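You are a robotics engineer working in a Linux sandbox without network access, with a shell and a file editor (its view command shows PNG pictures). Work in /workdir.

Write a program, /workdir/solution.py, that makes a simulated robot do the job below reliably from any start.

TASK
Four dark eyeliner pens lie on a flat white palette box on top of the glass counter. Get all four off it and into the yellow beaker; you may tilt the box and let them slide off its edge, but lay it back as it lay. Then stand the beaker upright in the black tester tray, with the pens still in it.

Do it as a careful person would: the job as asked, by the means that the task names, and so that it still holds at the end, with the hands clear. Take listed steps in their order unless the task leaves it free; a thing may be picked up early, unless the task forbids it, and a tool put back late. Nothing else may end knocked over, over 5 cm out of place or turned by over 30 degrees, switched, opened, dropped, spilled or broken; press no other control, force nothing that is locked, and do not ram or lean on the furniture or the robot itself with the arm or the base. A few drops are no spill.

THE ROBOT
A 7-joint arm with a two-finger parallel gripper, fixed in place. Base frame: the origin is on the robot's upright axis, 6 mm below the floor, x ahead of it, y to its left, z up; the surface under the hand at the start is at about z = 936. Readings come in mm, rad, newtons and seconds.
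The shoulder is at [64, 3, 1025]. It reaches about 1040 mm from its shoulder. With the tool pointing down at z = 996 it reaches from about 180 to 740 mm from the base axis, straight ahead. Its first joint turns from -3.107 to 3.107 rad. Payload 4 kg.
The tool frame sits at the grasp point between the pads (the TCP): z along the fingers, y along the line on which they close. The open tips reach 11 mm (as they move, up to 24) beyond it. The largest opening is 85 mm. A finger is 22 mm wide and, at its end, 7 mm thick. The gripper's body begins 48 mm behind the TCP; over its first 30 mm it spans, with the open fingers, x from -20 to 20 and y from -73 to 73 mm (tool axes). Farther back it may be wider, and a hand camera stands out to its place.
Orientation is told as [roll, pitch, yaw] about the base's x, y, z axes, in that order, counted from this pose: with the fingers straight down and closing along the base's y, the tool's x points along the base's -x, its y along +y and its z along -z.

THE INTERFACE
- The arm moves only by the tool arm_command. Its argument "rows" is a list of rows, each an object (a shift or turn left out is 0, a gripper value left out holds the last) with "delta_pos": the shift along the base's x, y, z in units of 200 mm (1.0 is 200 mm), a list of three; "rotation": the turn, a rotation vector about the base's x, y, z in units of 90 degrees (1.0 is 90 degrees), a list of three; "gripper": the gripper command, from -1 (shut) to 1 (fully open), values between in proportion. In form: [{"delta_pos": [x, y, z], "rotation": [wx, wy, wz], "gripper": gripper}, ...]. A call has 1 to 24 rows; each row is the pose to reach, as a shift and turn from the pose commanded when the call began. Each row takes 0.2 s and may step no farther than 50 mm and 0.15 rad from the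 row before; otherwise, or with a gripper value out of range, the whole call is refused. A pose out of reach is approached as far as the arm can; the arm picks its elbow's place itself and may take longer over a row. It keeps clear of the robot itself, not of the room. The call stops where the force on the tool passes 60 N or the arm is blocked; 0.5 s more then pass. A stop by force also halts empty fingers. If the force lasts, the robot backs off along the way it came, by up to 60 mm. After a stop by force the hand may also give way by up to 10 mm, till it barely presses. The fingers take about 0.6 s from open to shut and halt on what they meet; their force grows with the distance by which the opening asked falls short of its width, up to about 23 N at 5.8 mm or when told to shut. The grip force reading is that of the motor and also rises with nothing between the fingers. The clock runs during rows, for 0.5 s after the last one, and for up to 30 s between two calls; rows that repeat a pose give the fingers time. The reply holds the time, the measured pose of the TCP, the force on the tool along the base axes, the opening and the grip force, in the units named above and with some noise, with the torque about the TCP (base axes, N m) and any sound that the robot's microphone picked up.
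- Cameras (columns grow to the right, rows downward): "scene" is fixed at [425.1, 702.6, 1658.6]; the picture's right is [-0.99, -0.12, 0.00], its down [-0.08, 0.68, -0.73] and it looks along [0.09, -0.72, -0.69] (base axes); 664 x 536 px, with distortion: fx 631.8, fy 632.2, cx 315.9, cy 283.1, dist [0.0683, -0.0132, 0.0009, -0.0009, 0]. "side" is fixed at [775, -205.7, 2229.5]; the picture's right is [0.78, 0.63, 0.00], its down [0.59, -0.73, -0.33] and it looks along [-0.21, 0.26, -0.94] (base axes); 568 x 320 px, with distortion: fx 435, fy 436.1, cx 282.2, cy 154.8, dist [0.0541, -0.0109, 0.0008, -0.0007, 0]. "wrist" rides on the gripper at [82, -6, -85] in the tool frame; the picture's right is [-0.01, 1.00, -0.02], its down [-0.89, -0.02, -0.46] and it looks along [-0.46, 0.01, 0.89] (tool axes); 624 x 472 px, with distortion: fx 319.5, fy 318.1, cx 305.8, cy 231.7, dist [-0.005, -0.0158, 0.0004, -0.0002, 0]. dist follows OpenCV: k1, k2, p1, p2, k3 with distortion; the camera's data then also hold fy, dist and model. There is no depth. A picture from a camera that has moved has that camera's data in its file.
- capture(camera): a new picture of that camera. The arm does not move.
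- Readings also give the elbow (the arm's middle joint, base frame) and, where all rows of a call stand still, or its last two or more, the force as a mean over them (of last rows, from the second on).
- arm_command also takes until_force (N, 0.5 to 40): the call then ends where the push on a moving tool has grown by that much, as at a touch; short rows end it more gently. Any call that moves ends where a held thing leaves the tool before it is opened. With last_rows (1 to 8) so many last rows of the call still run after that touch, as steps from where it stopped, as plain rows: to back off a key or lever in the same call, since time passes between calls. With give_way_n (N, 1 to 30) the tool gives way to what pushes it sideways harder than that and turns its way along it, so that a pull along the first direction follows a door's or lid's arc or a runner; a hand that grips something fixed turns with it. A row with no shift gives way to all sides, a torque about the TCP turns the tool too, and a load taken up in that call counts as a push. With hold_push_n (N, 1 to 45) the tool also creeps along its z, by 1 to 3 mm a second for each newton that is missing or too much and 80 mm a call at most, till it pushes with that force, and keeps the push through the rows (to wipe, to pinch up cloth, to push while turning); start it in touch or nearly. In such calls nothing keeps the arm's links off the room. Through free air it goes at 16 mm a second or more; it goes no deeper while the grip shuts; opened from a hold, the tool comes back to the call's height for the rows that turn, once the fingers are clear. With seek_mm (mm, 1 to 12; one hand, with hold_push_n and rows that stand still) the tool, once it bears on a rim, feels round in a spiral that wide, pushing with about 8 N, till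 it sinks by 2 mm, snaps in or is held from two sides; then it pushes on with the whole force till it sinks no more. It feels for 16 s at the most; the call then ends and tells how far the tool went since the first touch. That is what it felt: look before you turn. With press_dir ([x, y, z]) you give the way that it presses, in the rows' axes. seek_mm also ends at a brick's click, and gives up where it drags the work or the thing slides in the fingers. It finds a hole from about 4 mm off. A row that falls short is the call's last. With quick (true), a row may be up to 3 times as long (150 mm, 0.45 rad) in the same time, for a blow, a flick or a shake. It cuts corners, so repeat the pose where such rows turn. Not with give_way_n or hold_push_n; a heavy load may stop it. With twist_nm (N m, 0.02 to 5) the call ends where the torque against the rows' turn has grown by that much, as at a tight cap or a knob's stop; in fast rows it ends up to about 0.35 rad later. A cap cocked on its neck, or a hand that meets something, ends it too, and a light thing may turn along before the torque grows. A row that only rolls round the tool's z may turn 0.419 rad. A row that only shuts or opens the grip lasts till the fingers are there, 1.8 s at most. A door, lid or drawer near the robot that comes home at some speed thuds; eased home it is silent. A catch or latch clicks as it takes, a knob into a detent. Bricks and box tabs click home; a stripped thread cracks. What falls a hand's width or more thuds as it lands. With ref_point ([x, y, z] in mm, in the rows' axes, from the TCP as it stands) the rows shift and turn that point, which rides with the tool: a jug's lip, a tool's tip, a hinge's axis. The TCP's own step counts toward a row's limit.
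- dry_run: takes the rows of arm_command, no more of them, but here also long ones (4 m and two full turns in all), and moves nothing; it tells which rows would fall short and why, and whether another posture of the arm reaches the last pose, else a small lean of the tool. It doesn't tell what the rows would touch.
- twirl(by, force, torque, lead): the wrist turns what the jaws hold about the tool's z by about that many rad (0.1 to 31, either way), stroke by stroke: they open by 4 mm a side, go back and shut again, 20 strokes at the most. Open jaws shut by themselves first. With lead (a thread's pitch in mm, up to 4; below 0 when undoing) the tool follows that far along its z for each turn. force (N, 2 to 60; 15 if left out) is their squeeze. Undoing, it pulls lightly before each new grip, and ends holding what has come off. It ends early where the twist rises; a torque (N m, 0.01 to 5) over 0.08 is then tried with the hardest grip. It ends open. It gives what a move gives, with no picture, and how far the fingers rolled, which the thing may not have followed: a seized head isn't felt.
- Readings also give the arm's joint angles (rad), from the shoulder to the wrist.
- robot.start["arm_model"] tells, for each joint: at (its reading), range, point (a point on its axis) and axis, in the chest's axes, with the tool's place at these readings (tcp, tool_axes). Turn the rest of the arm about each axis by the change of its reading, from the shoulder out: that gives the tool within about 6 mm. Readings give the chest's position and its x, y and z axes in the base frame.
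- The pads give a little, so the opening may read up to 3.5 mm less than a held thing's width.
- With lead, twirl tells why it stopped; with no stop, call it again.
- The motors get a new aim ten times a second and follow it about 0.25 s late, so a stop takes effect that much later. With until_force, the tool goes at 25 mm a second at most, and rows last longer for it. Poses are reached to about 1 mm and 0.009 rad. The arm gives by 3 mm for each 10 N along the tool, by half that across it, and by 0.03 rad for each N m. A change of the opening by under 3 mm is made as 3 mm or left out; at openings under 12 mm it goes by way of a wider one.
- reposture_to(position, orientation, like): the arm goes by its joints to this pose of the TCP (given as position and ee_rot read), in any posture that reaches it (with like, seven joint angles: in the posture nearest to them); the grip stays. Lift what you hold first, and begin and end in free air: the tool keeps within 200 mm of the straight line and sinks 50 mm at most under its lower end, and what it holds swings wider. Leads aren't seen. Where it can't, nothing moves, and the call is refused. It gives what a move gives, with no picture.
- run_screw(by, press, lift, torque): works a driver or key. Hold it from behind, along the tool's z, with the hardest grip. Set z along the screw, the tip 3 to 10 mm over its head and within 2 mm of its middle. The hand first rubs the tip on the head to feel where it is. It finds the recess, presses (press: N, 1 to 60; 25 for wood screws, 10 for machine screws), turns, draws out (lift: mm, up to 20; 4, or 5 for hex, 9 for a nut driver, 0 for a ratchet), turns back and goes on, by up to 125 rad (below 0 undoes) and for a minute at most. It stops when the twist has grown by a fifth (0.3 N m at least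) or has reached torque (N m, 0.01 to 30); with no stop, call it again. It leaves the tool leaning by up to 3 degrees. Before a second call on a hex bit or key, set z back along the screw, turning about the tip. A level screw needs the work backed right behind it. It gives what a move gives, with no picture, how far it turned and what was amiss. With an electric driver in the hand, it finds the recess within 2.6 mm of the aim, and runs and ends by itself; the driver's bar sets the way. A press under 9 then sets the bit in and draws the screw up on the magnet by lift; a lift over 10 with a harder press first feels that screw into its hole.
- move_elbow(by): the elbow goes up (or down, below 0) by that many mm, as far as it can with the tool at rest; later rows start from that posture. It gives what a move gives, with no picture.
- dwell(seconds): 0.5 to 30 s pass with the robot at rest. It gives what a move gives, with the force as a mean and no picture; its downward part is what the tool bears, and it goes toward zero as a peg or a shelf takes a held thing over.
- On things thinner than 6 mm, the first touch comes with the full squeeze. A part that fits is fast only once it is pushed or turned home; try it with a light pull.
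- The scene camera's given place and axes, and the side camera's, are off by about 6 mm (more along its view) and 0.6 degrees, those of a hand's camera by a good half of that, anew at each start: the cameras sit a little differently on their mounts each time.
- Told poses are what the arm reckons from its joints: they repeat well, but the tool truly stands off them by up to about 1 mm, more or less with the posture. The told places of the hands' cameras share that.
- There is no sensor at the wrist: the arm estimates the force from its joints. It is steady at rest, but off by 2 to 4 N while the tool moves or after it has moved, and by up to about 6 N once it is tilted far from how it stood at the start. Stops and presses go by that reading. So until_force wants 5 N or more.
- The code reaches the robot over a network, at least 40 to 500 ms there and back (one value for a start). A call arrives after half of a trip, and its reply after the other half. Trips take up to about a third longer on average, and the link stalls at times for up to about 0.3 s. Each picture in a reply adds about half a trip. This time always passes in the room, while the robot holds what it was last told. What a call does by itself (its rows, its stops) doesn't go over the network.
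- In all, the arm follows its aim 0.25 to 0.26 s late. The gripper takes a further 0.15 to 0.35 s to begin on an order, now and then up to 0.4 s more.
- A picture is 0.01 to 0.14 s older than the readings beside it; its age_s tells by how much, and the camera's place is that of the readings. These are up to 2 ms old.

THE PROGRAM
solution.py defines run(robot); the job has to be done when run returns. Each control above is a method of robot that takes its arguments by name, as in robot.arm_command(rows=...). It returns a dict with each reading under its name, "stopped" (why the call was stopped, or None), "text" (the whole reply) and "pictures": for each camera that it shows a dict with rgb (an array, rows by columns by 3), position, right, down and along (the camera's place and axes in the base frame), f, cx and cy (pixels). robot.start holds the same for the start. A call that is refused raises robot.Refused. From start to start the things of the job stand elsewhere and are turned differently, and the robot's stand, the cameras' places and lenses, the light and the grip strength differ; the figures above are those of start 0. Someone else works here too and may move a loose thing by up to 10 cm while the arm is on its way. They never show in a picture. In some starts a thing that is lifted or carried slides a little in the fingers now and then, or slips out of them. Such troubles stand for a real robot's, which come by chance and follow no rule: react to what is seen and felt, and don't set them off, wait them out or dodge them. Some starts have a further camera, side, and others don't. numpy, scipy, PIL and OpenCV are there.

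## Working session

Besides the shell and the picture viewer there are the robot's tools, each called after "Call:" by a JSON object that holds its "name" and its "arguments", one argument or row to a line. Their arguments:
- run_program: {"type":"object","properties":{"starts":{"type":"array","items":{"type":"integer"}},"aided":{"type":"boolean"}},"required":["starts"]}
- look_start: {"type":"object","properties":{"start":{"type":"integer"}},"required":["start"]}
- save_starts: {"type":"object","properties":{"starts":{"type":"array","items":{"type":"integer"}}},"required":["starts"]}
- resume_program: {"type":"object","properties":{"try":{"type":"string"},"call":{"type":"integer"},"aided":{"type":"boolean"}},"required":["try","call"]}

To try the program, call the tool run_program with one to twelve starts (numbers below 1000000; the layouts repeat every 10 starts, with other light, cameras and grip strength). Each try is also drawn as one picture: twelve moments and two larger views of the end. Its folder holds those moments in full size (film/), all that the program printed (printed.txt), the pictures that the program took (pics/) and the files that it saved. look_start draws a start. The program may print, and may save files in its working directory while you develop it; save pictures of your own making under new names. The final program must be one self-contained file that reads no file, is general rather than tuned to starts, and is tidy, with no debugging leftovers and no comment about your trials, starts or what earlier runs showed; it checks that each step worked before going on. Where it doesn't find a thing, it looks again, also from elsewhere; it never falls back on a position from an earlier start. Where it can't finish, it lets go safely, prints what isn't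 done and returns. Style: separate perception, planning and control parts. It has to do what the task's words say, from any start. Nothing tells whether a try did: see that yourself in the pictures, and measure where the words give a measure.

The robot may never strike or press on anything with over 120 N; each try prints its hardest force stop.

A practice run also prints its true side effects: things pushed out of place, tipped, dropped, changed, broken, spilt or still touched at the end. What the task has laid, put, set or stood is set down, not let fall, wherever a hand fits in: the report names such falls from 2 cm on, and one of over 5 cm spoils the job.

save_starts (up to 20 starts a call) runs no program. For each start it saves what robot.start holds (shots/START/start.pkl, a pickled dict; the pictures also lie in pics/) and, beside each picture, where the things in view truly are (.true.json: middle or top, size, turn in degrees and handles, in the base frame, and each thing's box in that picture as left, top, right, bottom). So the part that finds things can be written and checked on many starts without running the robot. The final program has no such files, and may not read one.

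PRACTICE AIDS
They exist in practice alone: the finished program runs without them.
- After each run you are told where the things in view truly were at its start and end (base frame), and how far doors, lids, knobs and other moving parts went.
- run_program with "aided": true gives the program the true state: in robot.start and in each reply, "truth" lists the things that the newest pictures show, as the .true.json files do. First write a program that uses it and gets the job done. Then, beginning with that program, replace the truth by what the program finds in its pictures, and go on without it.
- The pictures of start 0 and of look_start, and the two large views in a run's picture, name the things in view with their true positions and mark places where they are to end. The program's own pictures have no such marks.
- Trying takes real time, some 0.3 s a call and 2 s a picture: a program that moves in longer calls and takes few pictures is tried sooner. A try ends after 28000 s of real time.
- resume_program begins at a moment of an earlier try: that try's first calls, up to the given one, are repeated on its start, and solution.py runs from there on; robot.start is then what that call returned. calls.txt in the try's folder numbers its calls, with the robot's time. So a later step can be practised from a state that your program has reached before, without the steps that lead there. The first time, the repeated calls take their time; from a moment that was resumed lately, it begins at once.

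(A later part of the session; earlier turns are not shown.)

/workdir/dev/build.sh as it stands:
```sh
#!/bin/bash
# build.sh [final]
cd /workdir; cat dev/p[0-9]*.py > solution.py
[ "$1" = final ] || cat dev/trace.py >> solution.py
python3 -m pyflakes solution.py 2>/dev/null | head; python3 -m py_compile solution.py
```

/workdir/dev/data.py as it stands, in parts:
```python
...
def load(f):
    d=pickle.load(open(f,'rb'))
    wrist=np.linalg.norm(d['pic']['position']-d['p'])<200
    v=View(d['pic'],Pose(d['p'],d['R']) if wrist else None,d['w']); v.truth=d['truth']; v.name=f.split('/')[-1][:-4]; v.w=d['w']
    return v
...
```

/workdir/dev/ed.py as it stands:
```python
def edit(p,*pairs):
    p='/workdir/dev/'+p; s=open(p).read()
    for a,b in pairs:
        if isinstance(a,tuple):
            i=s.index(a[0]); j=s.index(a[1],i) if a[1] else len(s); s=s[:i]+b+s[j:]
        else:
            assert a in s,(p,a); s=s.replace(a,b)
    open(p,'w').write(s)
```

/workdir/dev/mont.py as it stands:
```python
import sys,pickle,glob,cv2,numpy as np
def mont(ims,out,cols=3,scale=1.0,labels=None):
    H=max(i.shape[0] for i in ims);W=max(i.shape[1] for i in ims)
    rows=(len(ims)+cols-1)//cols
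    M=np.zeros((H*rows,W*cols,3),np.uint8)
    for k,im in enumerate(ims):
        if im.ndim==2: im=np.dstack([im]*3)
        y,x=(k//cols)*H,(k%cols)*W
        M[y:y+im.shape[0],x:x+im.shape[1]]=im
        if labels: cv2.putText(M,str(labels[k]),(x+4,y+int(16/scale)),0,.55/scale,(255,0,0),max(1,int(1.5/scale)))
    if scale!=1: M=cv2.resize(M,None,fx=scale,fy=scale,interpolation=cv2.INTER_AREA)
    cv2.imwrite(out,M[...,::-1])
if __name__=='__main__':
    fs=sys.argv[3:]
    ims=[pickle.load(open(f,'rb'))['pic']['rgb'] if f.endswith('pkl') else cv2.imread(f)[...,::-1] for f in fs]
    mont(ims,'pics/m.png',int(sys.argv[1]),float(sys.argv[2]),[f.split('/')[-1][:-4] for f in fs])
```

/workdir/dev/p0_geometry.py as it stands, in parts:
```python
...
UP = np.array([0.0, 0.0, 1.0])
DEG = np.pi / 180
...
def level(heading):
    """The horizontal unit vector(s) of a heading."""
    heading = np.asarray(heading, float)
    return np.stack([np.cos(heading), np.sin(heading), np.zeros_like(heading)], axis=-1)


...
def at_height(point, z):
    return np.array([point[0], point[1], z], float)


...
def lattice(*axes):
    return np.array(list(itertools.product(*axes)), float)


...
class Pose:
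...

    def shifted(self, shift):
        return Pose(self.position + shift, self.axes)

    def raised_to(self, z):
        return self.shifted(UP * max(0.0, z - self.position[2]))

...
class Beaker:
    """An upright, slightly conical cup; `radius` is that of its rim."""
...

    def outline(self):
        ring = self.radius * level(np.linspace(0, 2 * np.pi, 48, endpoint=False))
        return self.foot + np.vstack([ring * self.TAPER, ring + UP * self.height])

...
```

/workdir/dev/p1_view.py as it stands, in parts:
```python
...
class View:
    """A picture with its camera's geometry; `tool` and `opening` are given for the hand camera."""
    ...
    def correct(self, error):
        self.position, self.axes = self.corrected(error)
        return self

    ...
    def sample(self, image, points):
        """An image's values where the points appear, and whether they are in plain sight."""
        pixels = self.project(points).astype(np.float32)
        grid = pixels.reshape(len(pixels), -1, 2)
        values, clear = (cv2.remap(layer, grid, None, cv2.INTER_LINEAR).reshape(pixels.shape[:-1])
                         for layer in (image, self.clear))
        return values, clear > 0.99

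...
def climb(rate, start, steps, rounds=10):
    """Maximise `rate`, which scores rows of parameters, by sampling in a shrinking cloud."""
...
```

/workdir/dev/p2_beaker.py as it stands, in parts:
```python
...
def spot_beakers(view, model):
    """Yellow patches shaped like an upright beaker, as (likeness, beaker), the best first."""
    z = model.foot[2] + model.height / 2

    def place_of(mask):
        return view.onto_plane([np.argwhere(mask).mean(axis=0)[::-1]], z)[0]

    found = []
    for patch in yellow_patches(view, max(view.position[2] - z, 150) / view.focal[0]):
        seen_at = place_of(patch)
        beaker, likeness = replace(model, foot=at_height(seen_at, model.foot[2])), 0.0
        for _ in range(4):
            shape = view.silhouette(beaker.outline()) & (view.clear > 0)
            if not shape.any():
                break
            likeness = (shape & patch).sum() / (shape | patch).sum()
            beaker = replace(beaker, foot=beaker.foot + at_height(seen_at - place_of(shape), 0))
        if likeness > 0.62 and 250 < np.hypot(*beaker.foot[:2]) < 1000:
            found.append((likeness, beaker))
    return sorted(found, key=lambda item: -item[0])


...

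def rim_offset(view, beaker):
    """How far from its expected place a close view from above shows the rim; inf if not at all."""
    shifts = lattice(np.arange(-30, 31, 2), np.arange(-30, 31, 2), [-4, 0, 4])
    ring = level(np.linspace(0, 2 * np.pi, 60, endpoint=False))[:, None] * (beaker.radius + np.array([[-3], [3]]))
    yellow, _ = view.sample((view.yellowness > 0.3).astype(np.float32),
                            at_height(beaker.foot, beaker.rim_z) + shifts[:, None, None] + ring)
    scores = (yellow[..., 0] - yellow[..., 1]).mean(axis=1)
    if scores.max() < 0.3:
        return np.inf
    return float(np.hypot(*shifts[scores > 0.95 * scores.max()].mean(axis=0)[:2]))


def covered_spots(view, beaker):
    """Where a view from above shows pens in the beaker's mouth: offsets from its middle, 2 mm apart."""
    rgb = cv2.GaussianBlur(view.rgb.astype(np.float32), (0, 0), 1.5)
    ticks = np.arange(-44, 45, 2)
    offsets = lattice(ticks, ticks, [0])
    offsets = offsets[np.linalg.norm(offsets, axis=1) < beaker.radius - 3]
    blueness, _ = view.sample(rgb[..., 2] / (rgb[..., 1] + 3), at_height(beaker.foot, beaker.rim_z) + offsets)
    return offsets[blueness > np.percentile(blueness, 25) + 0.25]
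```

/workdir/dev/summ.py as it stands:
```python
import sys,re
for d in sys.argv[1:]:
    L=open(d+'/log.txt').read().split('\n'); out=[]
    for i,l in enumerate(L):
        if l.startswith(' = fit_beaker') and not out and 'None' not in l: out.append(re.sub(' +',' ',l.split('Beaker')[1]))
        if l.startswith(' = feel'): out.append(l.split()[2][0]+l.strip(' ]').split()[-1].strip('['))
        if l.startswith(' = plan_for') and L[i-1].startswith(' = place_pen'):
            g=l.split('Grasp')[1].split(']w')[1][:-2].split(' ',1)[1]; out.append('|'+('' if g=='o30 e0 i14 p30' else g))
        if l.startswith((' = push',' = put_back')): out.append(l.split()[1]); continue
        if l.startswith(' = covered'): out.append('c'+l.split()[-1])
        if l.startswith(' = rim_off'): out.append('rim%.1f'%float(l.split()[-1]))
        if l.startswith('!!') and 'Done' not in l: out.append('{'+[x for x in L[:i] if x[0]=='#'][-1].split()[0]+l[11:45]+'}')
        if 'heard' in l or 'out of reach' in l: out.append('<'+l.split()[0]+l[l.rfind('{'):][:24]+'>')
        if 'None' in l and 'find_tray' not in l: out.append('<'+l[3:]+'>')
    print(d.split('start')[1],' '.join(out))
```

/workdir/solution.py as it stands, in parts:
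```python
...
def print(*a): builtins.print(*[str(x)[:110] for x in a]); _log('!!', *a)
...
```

```bash
cd /workdir; python3 dev/summ.py runs/010*; grep -n "rim_offset" -B12 -A45 runs/010_start115/log.txt | head -75 | cut -c1-210
```

```text
114 [748.2 147.6 920.4]h91.4r36.7 | T12.2 F0.5 c89 | T12.2 F0.2 c158 | T12.5 F-0.8 c209 | T11. F0.1 c238 F0.7 rim0.4 T9.7 c241
115 [730.1 174. 926.7]h101.0r39.5 | T14.3 F-0.6 c41 | T13.2 F-0.4 c103 | T15.2 F-0.1 c169 | T14.6 F0.1 c209 F1.8 rim2.7 {#110 the arm fell short of its aim.} T18.3 put_back <fit_beaker None> <fit_beaker None> <fit_beaker None> <find_beaker None> <fit_beaker None> <fit_beaker None> <find_beaker None> <fit_beaker None> <fit_beaker None> <find_beaker None> {#128 the beaker could not be placed fr} <fit_beaker None> <fit_beaker None> <find_beaker None> <fit_beaker None> <fit_beaker None> <find_beaker None> c177 <fit_beaker None> <fit_beaker None> <fit_beaker None> <find_beaker None> {#145 the beaker is no longer in view.} <fit_beaker None> <fit_beaker None> <find_beaker None> <fit_beaker None> <fit_beaker None> <find_beaker None> c174 <fit_beaker None> <fit_beaker None> <fit_beaker None> <find_beaker None> {#163 the beaker is no longer in view.} <fit_beaker None> <fit_beaker None> <find_beaker None> <fit_beaker None> <fit_beaker None> <find_beaker None> <fit_beaker None> <fit_beaker None> <find_beaker None> {#176 the beaker could not be placed fr} c177 <fit_beaker None> <fit_beaker None> <fit_beaker None> <find_beaker None> {#185 the beaker is no longer in view.} <fit_beaker None> <fit_beaker None> <find_beaker None> <fit_beaker None> <fit_beaker None> <find_beaker None> <fit_beaker None> <fit_beaker None> <find_beaker None> {#198 the beaker could not be placed fr} {#198: the beaker was not seen standing}
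118 [758.2 276.5 933.3]h103.3r39.3 | T12. F-0.5 c97 | T12.3 F0.1 c146 | T12.9 F0.6 c204 | T12.3 F0.3 c260 F1.1 rim0.6 T10. c281
119 [814.2 224.4 924.9]h88.5r35.4 <locate_pen None> {#15 a closer look showed no pen where} c0 | T11.4 F-0.1 c67 | T12.1 F0.5 c131 | T10. F0.5 c191 | T11.6 F0.5 c230 F0.3 rim2.2 T10.5 c249
120 [712.2 255. 939.4]h90.5r39.6 | T12.3 F0.2 c91 | T12.8 F0.7 c191 | T12.6 F0.1 c239 |o30 e1 i14 p30 T11. F-0.5 c291 F0.5 rim1.3 T9.2 c306
121 [697.7 324.5 924.7]h95.8r40.2 | T11.1 F0.2 c113 | T10.8 F0.4 c170 | T12.3 F-0.7 c212 | T11.8 F-0.3 c327 F-0.2 rim2.1 T9.7 c362
122 [661.5 408.8 919.7]h96.6r40.3 | T12.3 F-0.2 c60 | T13.1 F0.7 c99 | T11.6 F-0.8 c139 | T12.5 {#85 the arm stopped in row 3: the hel} put_back c152 |o30 e1 i14 p30 T11.8 F-0.1 c166 F2.1 rim3.6 T11.1 c243
123 [680.8 279.6 928.1]h98.0r39.0 | T11.6 {#20 the arm stopped in row 3: the hel} put_back c0 | T13.7 F0.2 c49 | T13.5 F0.4 c106 | T13.5 {#75 the pen is not between the finger} put_back c106 | T14. T28.3 T11.8 c140 | T11.4 T4.7 c281 F0.5 rim1.0 T10.8 c301
124 [748.6 147.3 919.8]h92.2r36.5 <locate_pen None> {#15 a closer look showed no pen where} c0 | T13.8 F-0.8 c61 | T12.6 F-0.8 c121 | T14.7 F0.2 c169 | T14.1 F-0.3 c199 F1.6 rim1.9 T10.2 c201
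125 [730.1 173.8 926.7]h100.7r39.5 | T13.7 F-0.1 c82 | T13.1 F-0.2 c133 <locate_pen None> {#56 a closer look showed no pen where} c131 | T14. F-0.5 c155 | T12.5 F-0. c234 F1.5 rim4.1 T10.4 c260
126 [631.3 304.7 925.1]h99.7r40.7 | T10.5 F-0.2 c71 | T10.3 F0.4 c163 | T10.7 F0.1 c216 |o30 e0 i14 p15 T10.1 <fit_beaker None> <find_beaker None> {#87 the beaker is no longer in view.} F2.9 put_back c210 |o30 e0 i14 p15 T12. <fit_beaker None> <find_beaker None> {#112 the beaker is no longer in view.} F2.7 put_back c221 |o30 e0 i14 p15 T13.3 <fit_beaker None> <find_beaker None> {#137 the beaker is no longer in view.} T3. put_back c221 |o30 e0 i14 p15 T13.4 <fit_beaker None> <find_beaker None> {#164 the beaker is no longer in view.} T3.2 put_back c217 |o30 e1 i14 p30 T8.3 F-0.2 c275 F0.5 rim1.1 T9.4 <#220{'out of reach, approach> <#221{'out of reach, approach> <#222{'out of reach, approach> {#222 the arm fell short of its aim.} <#223{'out of reach, approach> <#224{'out of reach, approach> <#225{'out of reach, approach> {#225 the arm fell short of its aim.} <#226{'out of reach, approach> <#227{'out of reach, approach> c311
128 [757.8 277.3 933.3]h103.1r39.4 | T11. F0.1 c111 | T10.7 F1.2 c163 | T12. F-0.6 c220 | T11.2 {#80 the arm stopped in row 4: the hel} put_back c218 | T10.4 {#97 the arm stopped in row 6: the hel} put_back c217 | T11.1 F1.4 c273 F0.6 rim1.5 T10. c296
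171-#99 look c29 tray_by_fixed_cameras scene
172- = find_tray None
173-#100 look c30 tray_by_fixed_cameras side
174- = find_tray Tray[608.6  41.1 954.7]s0.82
175-#101 t206.5 Pose[ 656.4  155.6 1085.9]w0 q [ 0.4  0.2  0.1  1.9  0.2  0.  -0.2] F [-0.1, 2.0, 1.5] w 84.9  
176-#102 t207.8 Pose[ 655.7  156.4 1045. ]w0 q [ 0.4  0.3  0.1  2.   0.1 -0.1 -0.2] F [1.3, 0.7, 3.1] w 84.9  
177-#103 look c31 grasp_beaker wrist
178- = fit_beaker Beaker[729.8 173.8 926.7]h101.0r39.5
179- = find_beaker Beaker[729.8 173.8 926.7]h101.0r39.5
180-#104 t212.5 Pose[726.8 173.2 994.6]w0 q [ 0.3  0.5  0.1  1.8  0.1 -0.2 -0.2] F [-1.7, 0.3, 5.0] w 84.9  
181- = feel False [-0.6 -0.2  1.8]
182-#105 look c32 grasp_beaker wrist
183: = rim_offset 2.748737083745107
184-#106 t214.6 Pose[727.1 173.3 993.7]w-0 q [ 0.3  0.5  0.1  1.8  0.1 -0.1 -0.2] F [1.7, 0.6, 5.3] w 73.6  
185-#107 t216.2 Pose[ 727.6  173.  1033.7]w-0 q [ 0.3  0.5  0.1  1.8  0.1 -0.  -0.2] F [0.7, 2.8, -0.5] w 74.3  
186-#108 t219.1 Pose[ 604.8   44.5 1037.8]w0 q [ 0.1  0.2  0.1  2.2  0.2 -0.2 -0.2] F [6.9, 7.7, 1.5] w 74.3  
187-#109 t220.2 Pose[ 601.7   29.5 1037.1]w-0 q [ 0.2  0.2  0.2  2.2  0.1 -0.2 -0.1] F [3.4, 5.1, 4.3] w 74.3  
188-#110 t221.3 Pose[ 602.9   30.7 1035.3]w0 q [ 0.3  0.2  0.2  2.2  0.1 -0.2 -0.1] F [2.7, 2.2, 6.4] w 74.3  
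189-!! Setback: the arm fell short of its aim.
190-#111 t223.4 Pose[ 725.4  174.4 1028.9]w-0 q [ 0.3  0.5  0.1  1.8  0.1 -0.  -0.1] F [1.0, 1.1, -1.8] w 74.3  
191-#112 t224.4 Pose[ 727.3  173.3 1035.3]w0 q [ 0.3  0.5  0.1  1.8  0.1 -0.1 -0.1] F [1.6, 0.4, -3.3] w 74.3  
192-#113 t226.9 Pose[ 727.   173.4 1009.9]w1 q [ 0.3  0.5  0.   1.8  0.1 -0.1 -0.1] F [1.7, 2.1, 2.7] w 74.3 stopped in row 9: the force on the tool changed by as much as was aske {'stopped in row 9': "the forc
193- = feel True [ 0.2  0.2 18.3]
194-#114 t228.6 Pose[ 727.1  172.3 1009.9]w1 q [ 0.3  0.5  0.   1.8  0.1 -0.1 -0.1] F [1.4, 2.1, 3.7] w 85.1  
195-#115 t230.6 Pose[ 679.   160.5 1068.2]w1 q [ 0.3  0.3  0.   1.9  0.1 -0.  -0.1] F [0.2, 1.4, 1.3] w 85.1  
196- = put_back None
197-#116 t231.7 Pose[ 678.9  160.5 1086.6]w1 q [ 0.2  0.3 -0.   1.8  0.1  0.  -0.1] F [0.8, 1.1, 0.6] w 85.1  
198-#117 t233.3 Pose[ 716.1  177.4 1107.1]w-1 q [ 0.2  0.5 -0.   1.2  0.1  0.8 -0.1] F [0.4, 0.4, 0.5] w 85.1  
199-#118 look c33 look_into_beaker wrist
200- = fit_beaker None
201- = fit_beaker None
202- = fit_beaker None
203- = find_beaker None
204-#119 look c34 spot_beaker scene
205-#120 look c35 spot_beaker side
206- = spot_beaker Beaker[740.2 199.2 926.7]h101.0r39.5
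207-#121 t235.6 Pose[ 725.3  200.9 1106.8]w-0 q [ 0.3  0.5 -0.1  1.2  0.1  0.8 -0.1] F [-0.4, 0.7, 1.0] w 85.1  
208-#122 look c36 look_into_beaker wrist
209- = fit_beaker None
210- = fit_beaker None
211- = find_beaker None
212-#123 look c37 spot_beaker scene
213-#124 look c38 spot_beaker side
214- = spot_beaker Beaker[745.9 203.3 926.7]h101.0r39.5
215-#125 t237.8 Pose[ 731.3  206.2 1107.2]w-1 q [ 0.3  0.5 -0.1  1.2  0.1  0.8 -0.1] F [0.6, 0.3, 0.6] w 85.1  
216-#126 look c39 look_into_beaker wrist
217- = fit_beaker None
218- = fit_beaker None
219- = find_beaker None
220-#127 look c40 spot_beaker scene
221-#128 look c41 spot_beaker side
222- = spot_beaker Beaker[749.4 205.6 926.7]h101.0r39.5
223-!! Setback: the beaker could not be placed from above.
224-#129 t240.1 Pose[ 734.8  207.6 1106.4]w-1 q [ 0.3  0.5 -0.1  1.1  0.1  0.8 -0.1] F [0.1, 1.8, 0.0] w 85.1  
225-#130 look c42 look_into_beaker wrist
226- = fit_beaker None
227- = fit_beaker None
228- = find_beaker None
```

View /workdir/runs/010_start115/film.png

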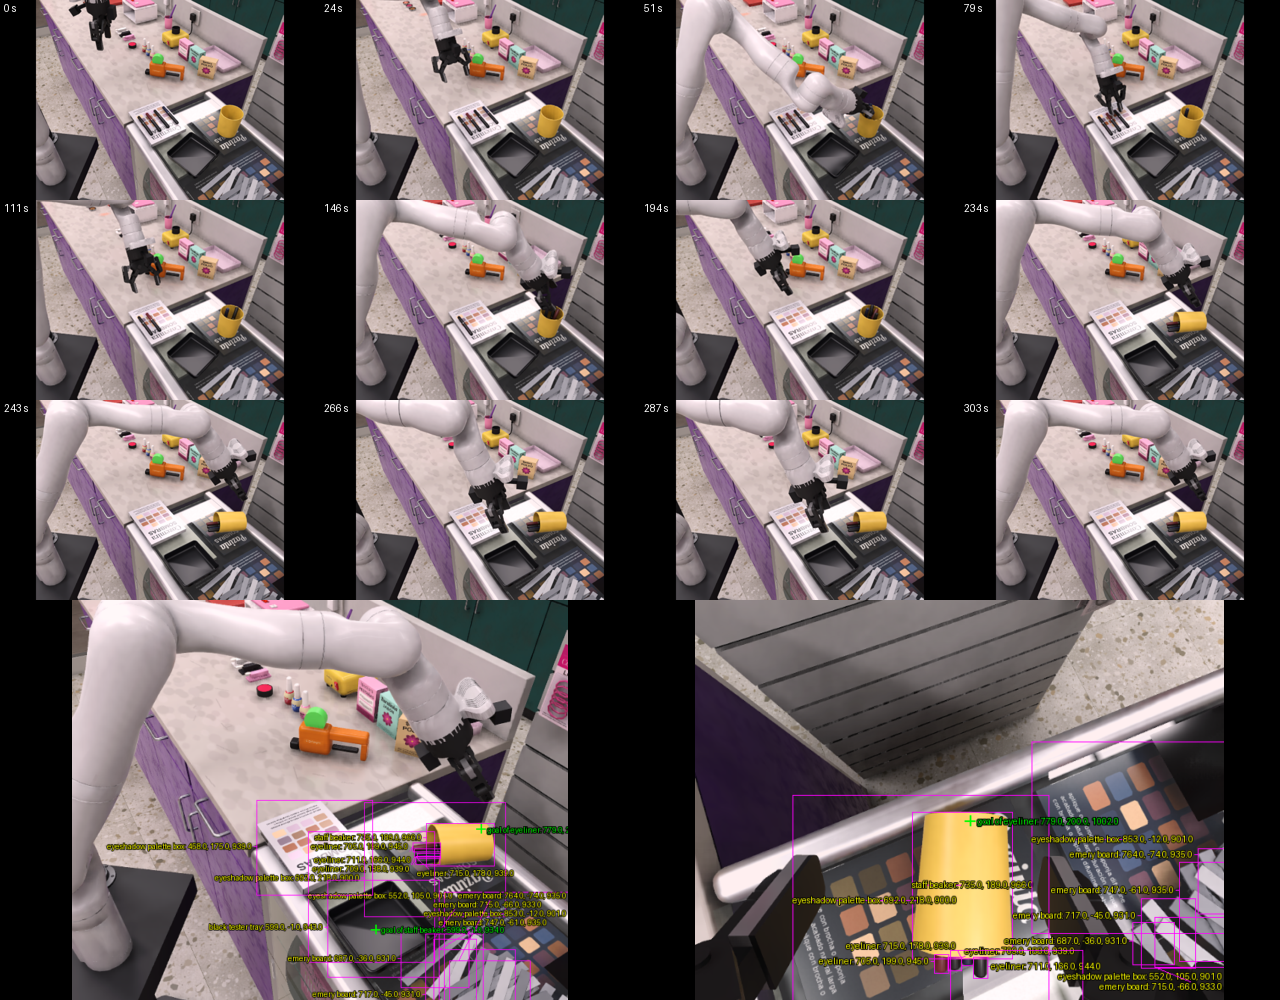

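```bash
cd /workdir && sed -n 100,112p runs/010_start115/calls.txt | cut -c1-120; cat > dev/peek.py <<'E'
import pickle
def run(robot):
    print(robot.start['position'], robot.start['gripper_width'], robot.start['contact_force'], robot.start['ft_torque'])
    for cam in ('wrist','scene','side'):
        try: r=robot.capture(camera=cam)
        except robot.Refused: continue
        pickle.dump(dict(pic=r['pictures'][cam]),open(cam+'.pkl','wb'))
        if cam=='scene':
            for t in r.get('truth',[]):
                if 'beaker' in str(t): print(t)
E
cp dev/peek.py solution.py
```

```text
100 203.4 s capture
101 206.5 s arm_command
102 207.8 s arm_command
103 208.0 s capture
104 212.5 s arm_command
105 212.7 s capture
106 214.6 s arm_command
107 216.2 s arm_command
108 219.1 s arm_command
109 220.2 s arm_command
110 221.3 s arm_command
111 223.4 s arm_command
112 224.4 s arm_command
```

Call:
{"name": "resume_program", "arguments": {
  "try": "010_start115",
  "call": 107,
  "aided": true
}}

```text
start 115: the program ran to its end; ended at 217 s after 3 calls; force stops 0; side effects: staff mug is still touched; picture: runs/011_start115/film.png
truly, at the start (base frame, mm): eyeliner middle [420.0, 134.0, 954.0], turned -141.0 degrees; staff beaker middle [730.0, 174.0, 979.0], turned 82.0 degrees; eyeliner middle [448.0, 157.0, 953.0], turned -141.0 degrees; eyeliner middle [477.0, 180.0, 953.0], turned -141.0 degrees; eyeliner middle [509.0, 206.0, 952.0], turned -141.0 degrees; tester tray top [606.0, 35.0, 934.0], turned -126.0 degrees; eyeshadow palette box middle [458.0, 175.0, 939.0], turned -141.0 degrees; price gun middle [450.0, 496.0, 988.0], turned -7.0 degrees; price gun trigger middle [492.0, 491.0, 949.0], turned to -0.0 degrees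 (shut 0.0, open 16.0)
truly, at the end (base frame, mm): eyeliner middle [743.0, 157.0, 999.0], turned 112.0 degrees; staff beaker middle [730.0, 174.0, 991.0], turned 85.0 degrees; eyeliner middle [737.0, 173.0, 995.0], turned 91.0 degrees; eyeliner middle [733.0, 186.0, 998.0], turned 93.0 degrees; eyeliner middle [711.0, 177.0, 1000.0], turned 158.0 degrees; tester tray top [606.0, 35.0, 934.0], turned -126.0 degrees; eyeshadow palette box middle [692.0, 218.0, 900.0], turned -141.0 degrees; black tester tray middle [606.0, 35.0, 943.0], turned -126.0 degrees; eyeshadow palette box middle [552.0, 105.0, 901.0], turned -141.0 degrees; emery board middle [687.0, -36.0, 931.0], turned 47.0 degrees; emery board middle [717.0, -45.0, 931.0], turned -125.0 degrees; emery board middle [747.0, -61.0, 935.0], turned -141.0 degrees; emery board middle [715.0, -66.0, 933.0], turned -113.0 degrees; eyeshadow palette box middle [853.0, -12.0, 901.0], turned -141.0 degrees; emery board middle [735.0, -74.0, 933.0], turned -116.0 degrees; emery board middle [764.0, -74.0, 935.0], turned -143.0 degrees
truly, parts that move: price gun trigger turns from 0 (shut) to 16 (open) degrees: -0 at the start, -0 to -0 on the way, -0 at the end; brush drawer slides from 0 (shut) to 304 (open) mm: 0 at the start, 0 to 0 on the way, 0 at the end
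[727.7, 173.0, 1033.9] 74.3 [0.7, 2.8, -0.5] [-0.51, 0.23, -0.56]
{'name': 'staff beaker', 'centre': [730.0, 174.0, 992.0], 'size': [79.0, 75.0, 99.0], 'yaw': 85.0, 'tilt': 1, 'foot_top_z': [942.0, 1041.0]}
```

```bash
cd /workdir && dev/build.sh; python3 dev/mont.py 2 1 runs/010_start115/c31*.pkl runs/010_start115/c32*.pkl runs/011_start115/wrist.pkl runs/011_start115/scene.pkl
```

```text
(no output)
```

View /workdir/pics/m.png

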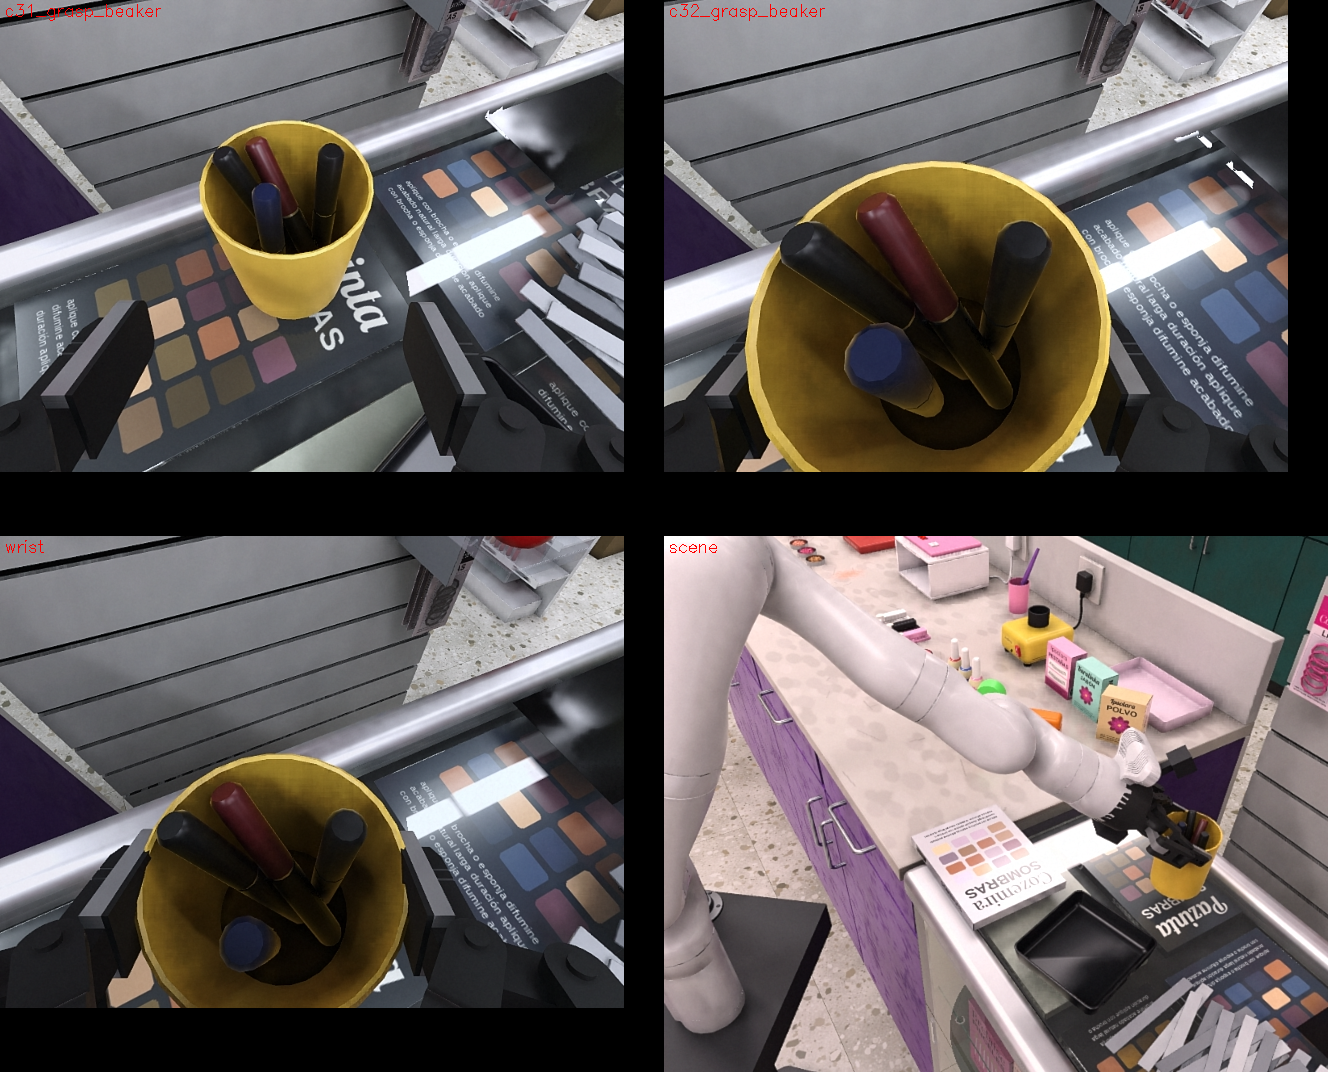

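```bash
cd /workdir && cp dev/peek.py solution.py; grep -n "no longer in view" -B16 runs/010_start126/log.txt | head -17 | cut -c1-200; tail -22 runs/010_start126/log.txt | cut -c1-250 | head -14; for s in 119 124 125; do grep "locate_pen None" -B5 -A0 runs/010_start$s/log.txt | cut -c1-260 | grep -v "^#.*Pose"; grep "locate_pen None" -A22 runs/010_start$s/log.txt | grep "pens_in" | cut -c1-260; done
```

```text
135- = place_pen Pen[408.5 313.1 953.3 495.7 234.3 953.9]L117s0.74
136- = plan_for [Pen[408.5 313.1 953.3 495.7 234.3 953.9]L117s0.74, Grasp(Pose[419.2 303.4 973.9]w-78 o30 e0 i14 p15)]
137-#78 t165.0 Pose[ 491.5  234.  1086. ]w113 q [-0.   0.7 -0.6  1.  -0.1  1.8  1.9] F [-0.6, 0.4, -0.8] w 85.1  
138-#79 t169.7 Pose[ 439.6  284.5 1084.2]w-25 q [ 0.6  0.4 -0.   1.3  0.1  1.5 -0.5] F [1.3, -0.5, 0.4] w 29.7  
139-#80 t172.0 Pose[ 419.3  303.  1085.6]w-78 q [ 1.   0.4  0.1  1.3  0.2  1.5 -1.6] F [0.8, -0.3, 1.3] w 29.7  
140-#81 t173.2 Pose[ 419.5  303.9 1018.7]w-78 q [ 0.9  0.4  0.1  1.5  0.2  1.3 -1.6] F [-1.2, -0.9, 1.6] w 29.7  
141-#82 t177.4 Pose[419.1 303.3 971. ]w-78 q [ 1.   0.4  0.1  1.6  0.2  1.1 -1.7] F [-0.9, -0.7, 0.9] w 29.9 stopped in row 17: the force on the tool changed by as much as was ask {'stopped in row 17'
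142- = feel True [-0.1 -0.1 10.1]
143-#83 t178.4 Pose[419.4 303.4 972.1]w-78 q [ 1.   0.4  0.1  1.6  0.2  1.1 -1.7] F [-0.3, 2.1, -0.6] w 29.7  
144-#84 t180.3 Pose[419.4 303.4 972.1]w-78 q [ 1.   0.4  0.1  1.6  0.2  1.1 -1.7] F [-0.2, 2.1, -0.8] w 12.9  
145-#85 t181.8 Pose[ 418.7  302.8 1007.1]w-78 q [ 1.   0.4  0.1  1.5  0.2  1.2 -1.7] F [0.0, 0.5, 0.3] w 12.9  
146-#86 t186.1 Pose[ 580.9  229.6 1152.4]w-146 q [ 0.2  0.2  0.2  1.9 -1.5  0.9 -1.2] F [-0.7, -3.0, -2.4] w 12.9  
147-#87 look c23 insert_pen wrist
148- = find_held_pen Pen[-21.2   0.   12.2  84.4   0.   63.7]L117s0.65
149- = fit_beaker None
150- = find_beaker None
151:!! Setback: the beaker is no longer in view.
#218 t460.5 Pose[ 523.1  140.8 1062.7]w0 q [ 1.  -0.   0.7  2.3 -0.6 -0.1  0.6] F [-1.3, -1.7, -0.8] w 85.1  
#219 t462.0 Pose[ 522.4  141.1 1085.5]w0 q [ 0.7 -0.1  0.4  2.3 -1.3 -0.1  1.3] F [-0.4, -2.2, 0.0] w 85.1  
#220 t462.9 Pose[ 525.2  141.3 1085.5]w0 q [ 0.7 -0.1  0.3  2.3 -1.4 -0.1  1.4] F [-2.0, -2.1, 1.3] w 85.1  {'out of reach, approached as far as the arm can': "row 1 (row 1: the arm can't take that pose from this posture; short by 6.0 mm and 0.035 ra
#221 t463.9 Pose[ 527.5  142.  1085.6]w0 q [ 0.7 -0.1  0.3  2.2 -1.5 -0.1  1.4] F [-2.1, -2.1, -0.4] w 85.1  {'out of reach, approached as far as the arm can': "row 1 (row 1: the arm can't take that pose from this posture; short by 12.0 mm and 0.052 
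#222 t465.0 Pose[ 529.6  142.4 1085.5]w0 q [ 0.7 -0.1  0.3  2.2 -1.5 -0.1  1.5] F [-1.4, -2.1, 0.8] w 85.1  {'out of reach, approached as far as the arm can': "row 1 (row 1: the arm can't take that pose from this posture; short by 11.0 mm and 0.052 r
!! Setback: the arm fell short of its aim.
#223 t466.2 Pose[ 532.2  143.  1085.5]w0 q [ 0.7 -0.1  0.3  2.2 -1.5 -0.1  1.5] F [-1.6, -2.6, 0.6] w 85.1  {'out of reach, approached as far as the arm can': "row 1 (row 1: the arm can't take that pose from this posture; short by 10.0 mm and 0.052 r
#224 t468.2 Pose[ 534.4  143.8 1086.3]w0 q [ 0.7 -0.   0.3  2.2 -1.6 -0.1  1.6] F [-1.8, -2.0, -0.2] w 85.1  {'out of reach, approached as far as the arm can': "row 1 (row 1: the arm can't take that pose from this posture; short by 9.0 mm and 0.052 r
#225 t469.2 Pose[ 536.4  145.4 1086.1]w0 q [ 0.7 -0.   0.3  2.2 -1.7 -0.1  1.7] F [-1.6, -1.2, 1.2] w 85.1  {'out of reach, approached as far as the arm can': "row 1 (row 1: the arm can't take that pose from this posture; short by 9.0 mm and 0.052 ra
!! Setback: the arm fell short of its aim.
#226 t470.1 Pose[ 538.7  146.4 1086.1]w0 q [ 0.7 -0.   0.4  2.2 -1.9 -0.1  1.8] F [-1.7, -3.8, 0.6] w 85.1  {'out of reach, approached as far as the arm can': "row 1 (row 1: the arm can't take that pose from this posture; short by 9.0 mm and 0.052 ra
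#227 t471.0 Pose[ 540.4  148.3 1086.1]w0 q [ 0.7 -0.   0.4  2.2 -2.  -0.1  2. ] F [0.1, -3.5, 1.5] w 85.1  {'out of reach, approached as far as the arm can': "row 1 (row 1: the arm can't take that pose from this posture; short by 8.0 mm and 0.035 rad
#228 t475.4 Pose[ 574.2  161.5 1106.3]w-1 q [ 2.3 -0.6  1.4  1.8 -2.  -0.9  2.2] F [-0.6, 0.1, -0.4] w 85.1  
#229 t483.7 Pose[ 574.2  161.5 1105.9]w-1 q [ 0.3  0.1 -0.   1.8  0.1  0.5 -0.1] F [-1.5, -1.5, -0.6] w 85.1  
 = pens_in [Pen[422.8 182.4 942.9 505.4  93.5 942.9]L121s0.79, Pen[479.2 236.  942.9 562.5 149.  942.9]L120s0.79, Pen[507.5 263.  942.9 590.9 175.9 942.9]L121s0.78, Pen[450.4 209.6 942.9 534.5 120.6 942.9]L122s0.77]
#15 look c07 place_pen wrist
 = locate_pen Pen[478.1 236.2 948.2 558.1 150.7 950.9]L117s0.78
 = locate_pen None
 = pens_in [Pen[480.1 236.5 942.9 563.2 149.5 942.9]L120s0.79, Pen[423.1 182.8 942.9 507.3  95.3 942.9]L121s0.78, Pen[451.6 209.6 942.9 534.9 122.6 942.9]L121s0.76, Pen[525.1 237.3 942.9 607.3 150.2 942.9]L120s0.72]
 = pens_in [Pen[382.1 159.5 937.8 456.9  67.3 937.8]L119s0.80, Pen[439.1 207.  937.8 515.  115.7 937.8]L119s0.80, Pen[468.  230.8 937.8 543.8 139.5 937.8]L119s0.78, Pen[410.6 183.5 937.8 486.   91.5 937.8]L119s0.77]
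#15 look c07 place_pen wrist
 = locate_pen Pen[437.9 207.5 944.5 510.4 117.9 946.9]L115s0.76
 = locate_pen None
 = pens_in [Pen[382.4 161.  937.8 458.5  68.9 937.8]L119s0.79, Pen[439.9 208.2 937.8 515.3 116.6 937.8]L119s0.79, Pen[411.1 184.4 937.8 486.1  92.6 937.8]L119s0.76, Pen[483.3 204.8 937.8 560.2 112.2 937.8]L120s0.75]
 = pens_in [Pen[387.9 176.3 944.7 457.8  89.7 944.7]L111s0.81, Pen[416.9 199.5 944.7 487.  114.  944.7]L111s0.78]
#56 look c17 place_pen wrist
 = locate_pen Pen[386.7 176.5 952.6 453.4  92.  952. ]L108s0.81
 = locate_pen None
 = pens_in [Pen[388.9 176.9 944.7 458.5  90.5 944.7]L111s0.82, Pen[479.3 218.3 944.7 543.1 127.7 944.7]L111s0.80, Pen[224.7 266.5 944.7 293.3 180.9 944.7]L110s0.50]
```

Call:
{"name": "resume_program", "arguments": {
  "try": "010_start115",
  "call": 112,
  "aided": true
}}

```text
start 115: the program ran to its end; ended at 225 s after 3 calls; force stops 0; side effects: staff mug tipped; staff mug is still touched; picture: runs/012_start115/film.png
truly, at the start (base frame, mm): eyeliner middle [420.0, 134.0, 954.0], turned -141.0 degrees; staff beaker middle [730.0, 174.0, 979.0], turned 82.0 degrees; eyeliner middle [448.0, 157.0, 953.0], turned -141.0 degrees; eyeliner middle [477.0, 180.0, 953.0], turned -141.0 degrees; eyeliner middle [509.0, 206.0, 952.0], turned -141.0 degrees; tester tray top [606.0, 35.0, 934.0], turned -126.0 degrees; eyeshadow palette box middle [458.0, 175.0, 939.0], turned -141.0 degrees; price gun middle [450.0, 496.0, 988.0], turned -7.0 degrees; price gun trigger middle [492.0, 491.0, 949.0], turned to -0.0 degrees (shut 0.0, open 16.0)
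truly, at the end (base frame, mm): eyeliner middle [759.0, 170.0, 1008.0], turned 78.0 degrees; staff beaker middle [768.0, 184.0, 1012.0], turned 94.0 degrees; eyeliner middle [755.0, 183.0, 1004.0], turned 95.0 degrees; eyeliner middle [744.0, 191.0, 996.0], turned 82.0 degrees; eyeliner middle [748.0, 172.0, 995.0], turned -99.0 degrees; tester tray top [599.0, -1.0, 934.0], turned -141.0 degrees; eyeshadow palette box middle [692.0, 218.0, 900.0], turned -141.0 degrees; eyeshadow palette box middle [552.0, 105.0, 901.0], turned -141.0 degrees; emery board middle [687.0, -36.0, 931.0], turned 47.0 degrees; black tester tray middle [599.0, -1.0, 943.0], turned -141.0 degrees; emery board middle [717.0, -45.0, 931.0], turned -125.0 degrees; emery board middle [747.0, -61.0, 935.0], turned -141.0 degrees; emery board middle [715.0, -66.0, 933.0], turned -113.0 degrees; eyeshadow palette box middle [853.0, -12.0, 901.0], turned -141.0 degrees; emery board middle [735.0, -74.0, 933.0], turned -116.0 degrees; emery board middle [764.0, -74.0, 935.0], turned -143.0 degrees
truly, parts that move: price gun trigger turns from 0 (shut) to 16 (open) degrees: -0 at the start, -0 to -0 on the way, -0 at the end
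[727.0, 173.1, 1035.2] 74.3 [1.6, 0.4, -3.3] [-0.32, 0.14, -0.35]
{'name': 'staff beaker', 'centre': [768.0, 184.0, 1012.0], 'size': [79.0, 75.0, 99.0], 'yaw': 94.0, 'tilt': 56, 'foot_top_z': [944.0, 1079.0]}
```

```bash
cd /workdir && dev/build.sh; python3 dev/mont.py 2 0.8 runs/010_start126/c23*.pkl runs/010_start126/c18*.pkl runs/012_start115/wrist.pkl start0/pics/000_side.png
```

```text
(no output)
```

View /workdir/pics/m.png

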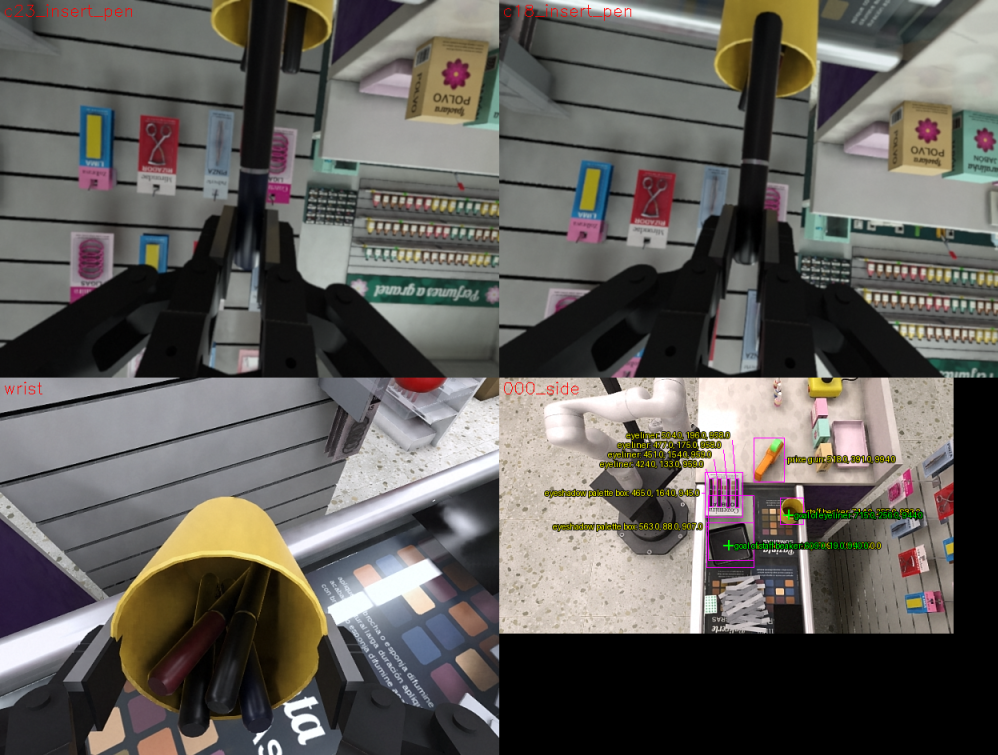

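```bash
cd /workdir && python3 - <<'E'
exec(open('/workdir/dev/ed.py').read())
edit('p0_geometry.py',
('''    def outline(self):
        ring = self.radius''','''    def shifted(self, shift):
        return replace(self, foot=self.foot + shift)

    def outline(self):
        ring = self.radius'''))
edit('p2_beaker.py',
("beaker = replace(beaker, foot=beaker.foot + at_height(seen_at - place_of(shape), 0))","beaker = beaker.shifted(at_height(seen_at - place_of(shape), 0))"),
(("def rim_offset","def covered_spots"),'''def rim_shift(view, beaker):
    """How far off its expected place a close view from above shows the rim; infinite if not at all."""
    yellow = cv2.GaussianBlur((view.yellowness > 0.3).astype(np.float32), (0, 0), 3)
    ring = level(np.arange(0, 360, 6) * DEG)[:, None] * (beaker.radius + np.array([[-1.5], [1.5]]))

    def rate(shifts):
        values, _ = view.sample(yellow, at_height(beaker.foot, beaker.rim_z) + shifts[:, None, None] + ring)
        return (values[..., 0] - values[..., 1]).mean(axis=1)

    trials = lattice(np.arange(-20, 21, 2), np.arange(-20, 21, 2), np.arange(-48, 33, 4))
    shift, score = climb(rate, trials[np.argmax(rate(trials))], [1, 1, 2], rounds=3)
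    return shift if score > 0.35 else np.full(3, np.inf)


'''))
E
cat dev/data.py | head -40
```

```text
import pickle,glob,sys,time,json
for _f in sorted(glob.glob('/workdir/dev/p[0-9]*.py')): exec(compile(open(_f).read(),_f,'exec'))
sys.path.insert(0,'/workdir/dev')
from mont import mont
np.set_printoptions(precision=1,suppress=True,linewidth=200)
def load(f):
    d=pickle.load(open(f,'rb'))
    wrist=np.linalg.norm(d['pic']['position']-d['p'])<200
    v=View(d['pic'],Pose(d['p'],d['R']) if wrist else None,d['w']); v.truth=d['truth']; v.name=f.split('/')[-1][:-4]; v.w=d['w']
    return v
def loadrun(r,pat='*'):
    return [v for v in map(load,sorted(glob.glob(f'{r}/c??_{pat}.pkl'))) if v.tool is not None]
def tr(v,name): return [t for t in v.truth if t['name']==name]
import os
_cal=pickle.load(open('/workdir/dev/cal.pkl','rb')) if os.path.exists('/workdir/dev/cal.pkl') else {}
def calrun(r,pat='*'): return [v.correct(_cal[r]) for v in loadrun(r,pat)]
def startviews(r):
    out=[]
    for cam in ('scene','side','wrist'):
        f=f'{r}/pics/000_{cam}'
        if not os.path.exists(f+'.json'): continue
        pic=json.load(open(f+'.json')); pic['rgb']=cv2.imread(f+'.png')[...,::-1]
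        tool=None
        if cam=='wrist':
            R=np.diag([-1.,1,-1]); tool=Pose(np.array(pic['position'])-R@[80,0,-82],R)
        v=View(pic,tool); v.name=cam; out.append(v)
    return out
def tpen(t):
    u=level((t['yaw']+90)*DEG)*t['size'][2]/2
    return Pen(np.array([t['centre']-u,t['centre']+u]))
def ttray(V):
    t=[t for v in V for t in tr(v,'black tester tray')][0]
    return Tray(at_height(t['centre'],t['foot_top_z'][1]),t['yaw']*DEG,np.array(t['size'][:2])/2)
```

```bash
cd /workdir && cat > dev/t_rim.py <<'E'
exec(open('/workdir/dev/data.py').read())
import re
_cl=climb; S=[]
def climb(*a,**k):
    r=_cl(*a,**k); S.append(r[1]); return r
for r in sorted(glob.glob('runs/00[79]*')+glob.glob('runs/010*')):
    L=open(r+'/log.txt').read().split('\n')
    idx=[i for i,l in enumerate(L) if 'rim_offset' in l]
    if not idx: continue
    i=idx[0]; f=glob.glob(r+'/'+L[i-1].split()[2]+'*')[0]
    b=[l for l in L[:i] if 'find_beaker' in l][-2]; n=[float(x) for x in re.findall(r'-?\d+\.?\d*',b)]
    B=Beaker(np.array(n[:3]),n[3],n[4]); d=pickle.load(open(f,'rb')); v=load(f).correct(d['err'])
    t=time.time(); s=rim_shift(v,B); print(r[-3:],s,'%.2f'%S[-1],end=' | ')
    if r.endswith('115'):
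        for rr,dz in (('011',39.3),('012',40.6)):
            v2=View(pickle.load(open(f'runs/{rr}_start115/wrist.pkl','rb'))['pic'],v.tool.shifted(dz*UP),74).correct(d['err'])
            print('\n',rr,rim_shift(v2,B.shifted(dz*UP)),S[-1],time.time()-t)
E
python3 dev/t_rim.py
```

```text
100 [0.9 0.4 0.6] 0.53 | 101 [ 0.2  0.2 -1.4] 0.67 | 102 [2.4 1.5 0.5] 0.75 | 103 [ 0.5 -0.1 -0.1] 0.56 | 104 [-0.1  0.5  0.6] 0.59 | 105 [ 2.5  0.4 -0.7] 0.78 | 106 [2.3 1.3 0.1] 0.73 | 107 [ 0.7  0.5 -0.5] 0.57 | 108 [0.5 0.2 0.1] 0.67 | 109 [0.2 0.5 0.4] 0.70 | 105 [ 2.7  0.1 -0.4] 0.71 | 109 [ 0.5 -0.4  1.3] 0.56 | 110 [ 0.3  0.1 -1. ] 0.61 | 111 [ 0.5  0.5 -0. ] 0.42 | 112 [2.2 0.6 0.8] 0.63 | 113 [-0.3  0.1 -0.2] 0.66 | 116 [ 0.1 -0.9  0.6] 0.62 | 117 [ 0.2  0.1 -0.2] 0.56 | 114 [ 0.4 -0.2  0.5] 0.65 | 115 [1.1 0.2 0.3] 0.69 | 
 011 [  0.8  -0.1 -27. ] 0.6671878695487976 0.2706015110015869

 012 [ 12.9   3.3 -27.1] 0.42869260907173157 0.40528345108032227
118 [ 0.1 -0.1  0.3] 0.46 | 119 [-0.4  0.6  0.3] 0.51 | 120 [ 0.3 -0.  -0.5] 0.44 | 121 [ 0.8  0.2 -0.2] 0.55 | 122 [ 1.8  0.6 -0.1] 0.54 | 123 [0.7 0.7 0.4] 0.50 | 124 [0.  0.2 0.7] 0.56 | 125 [ 2.3  1.  -0.3] 0.66 | 126 [ 1.4  0.4 -0.1] 0.66 | 128 [ 0.3 -0.4 -0.1] 0.52 | 
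```

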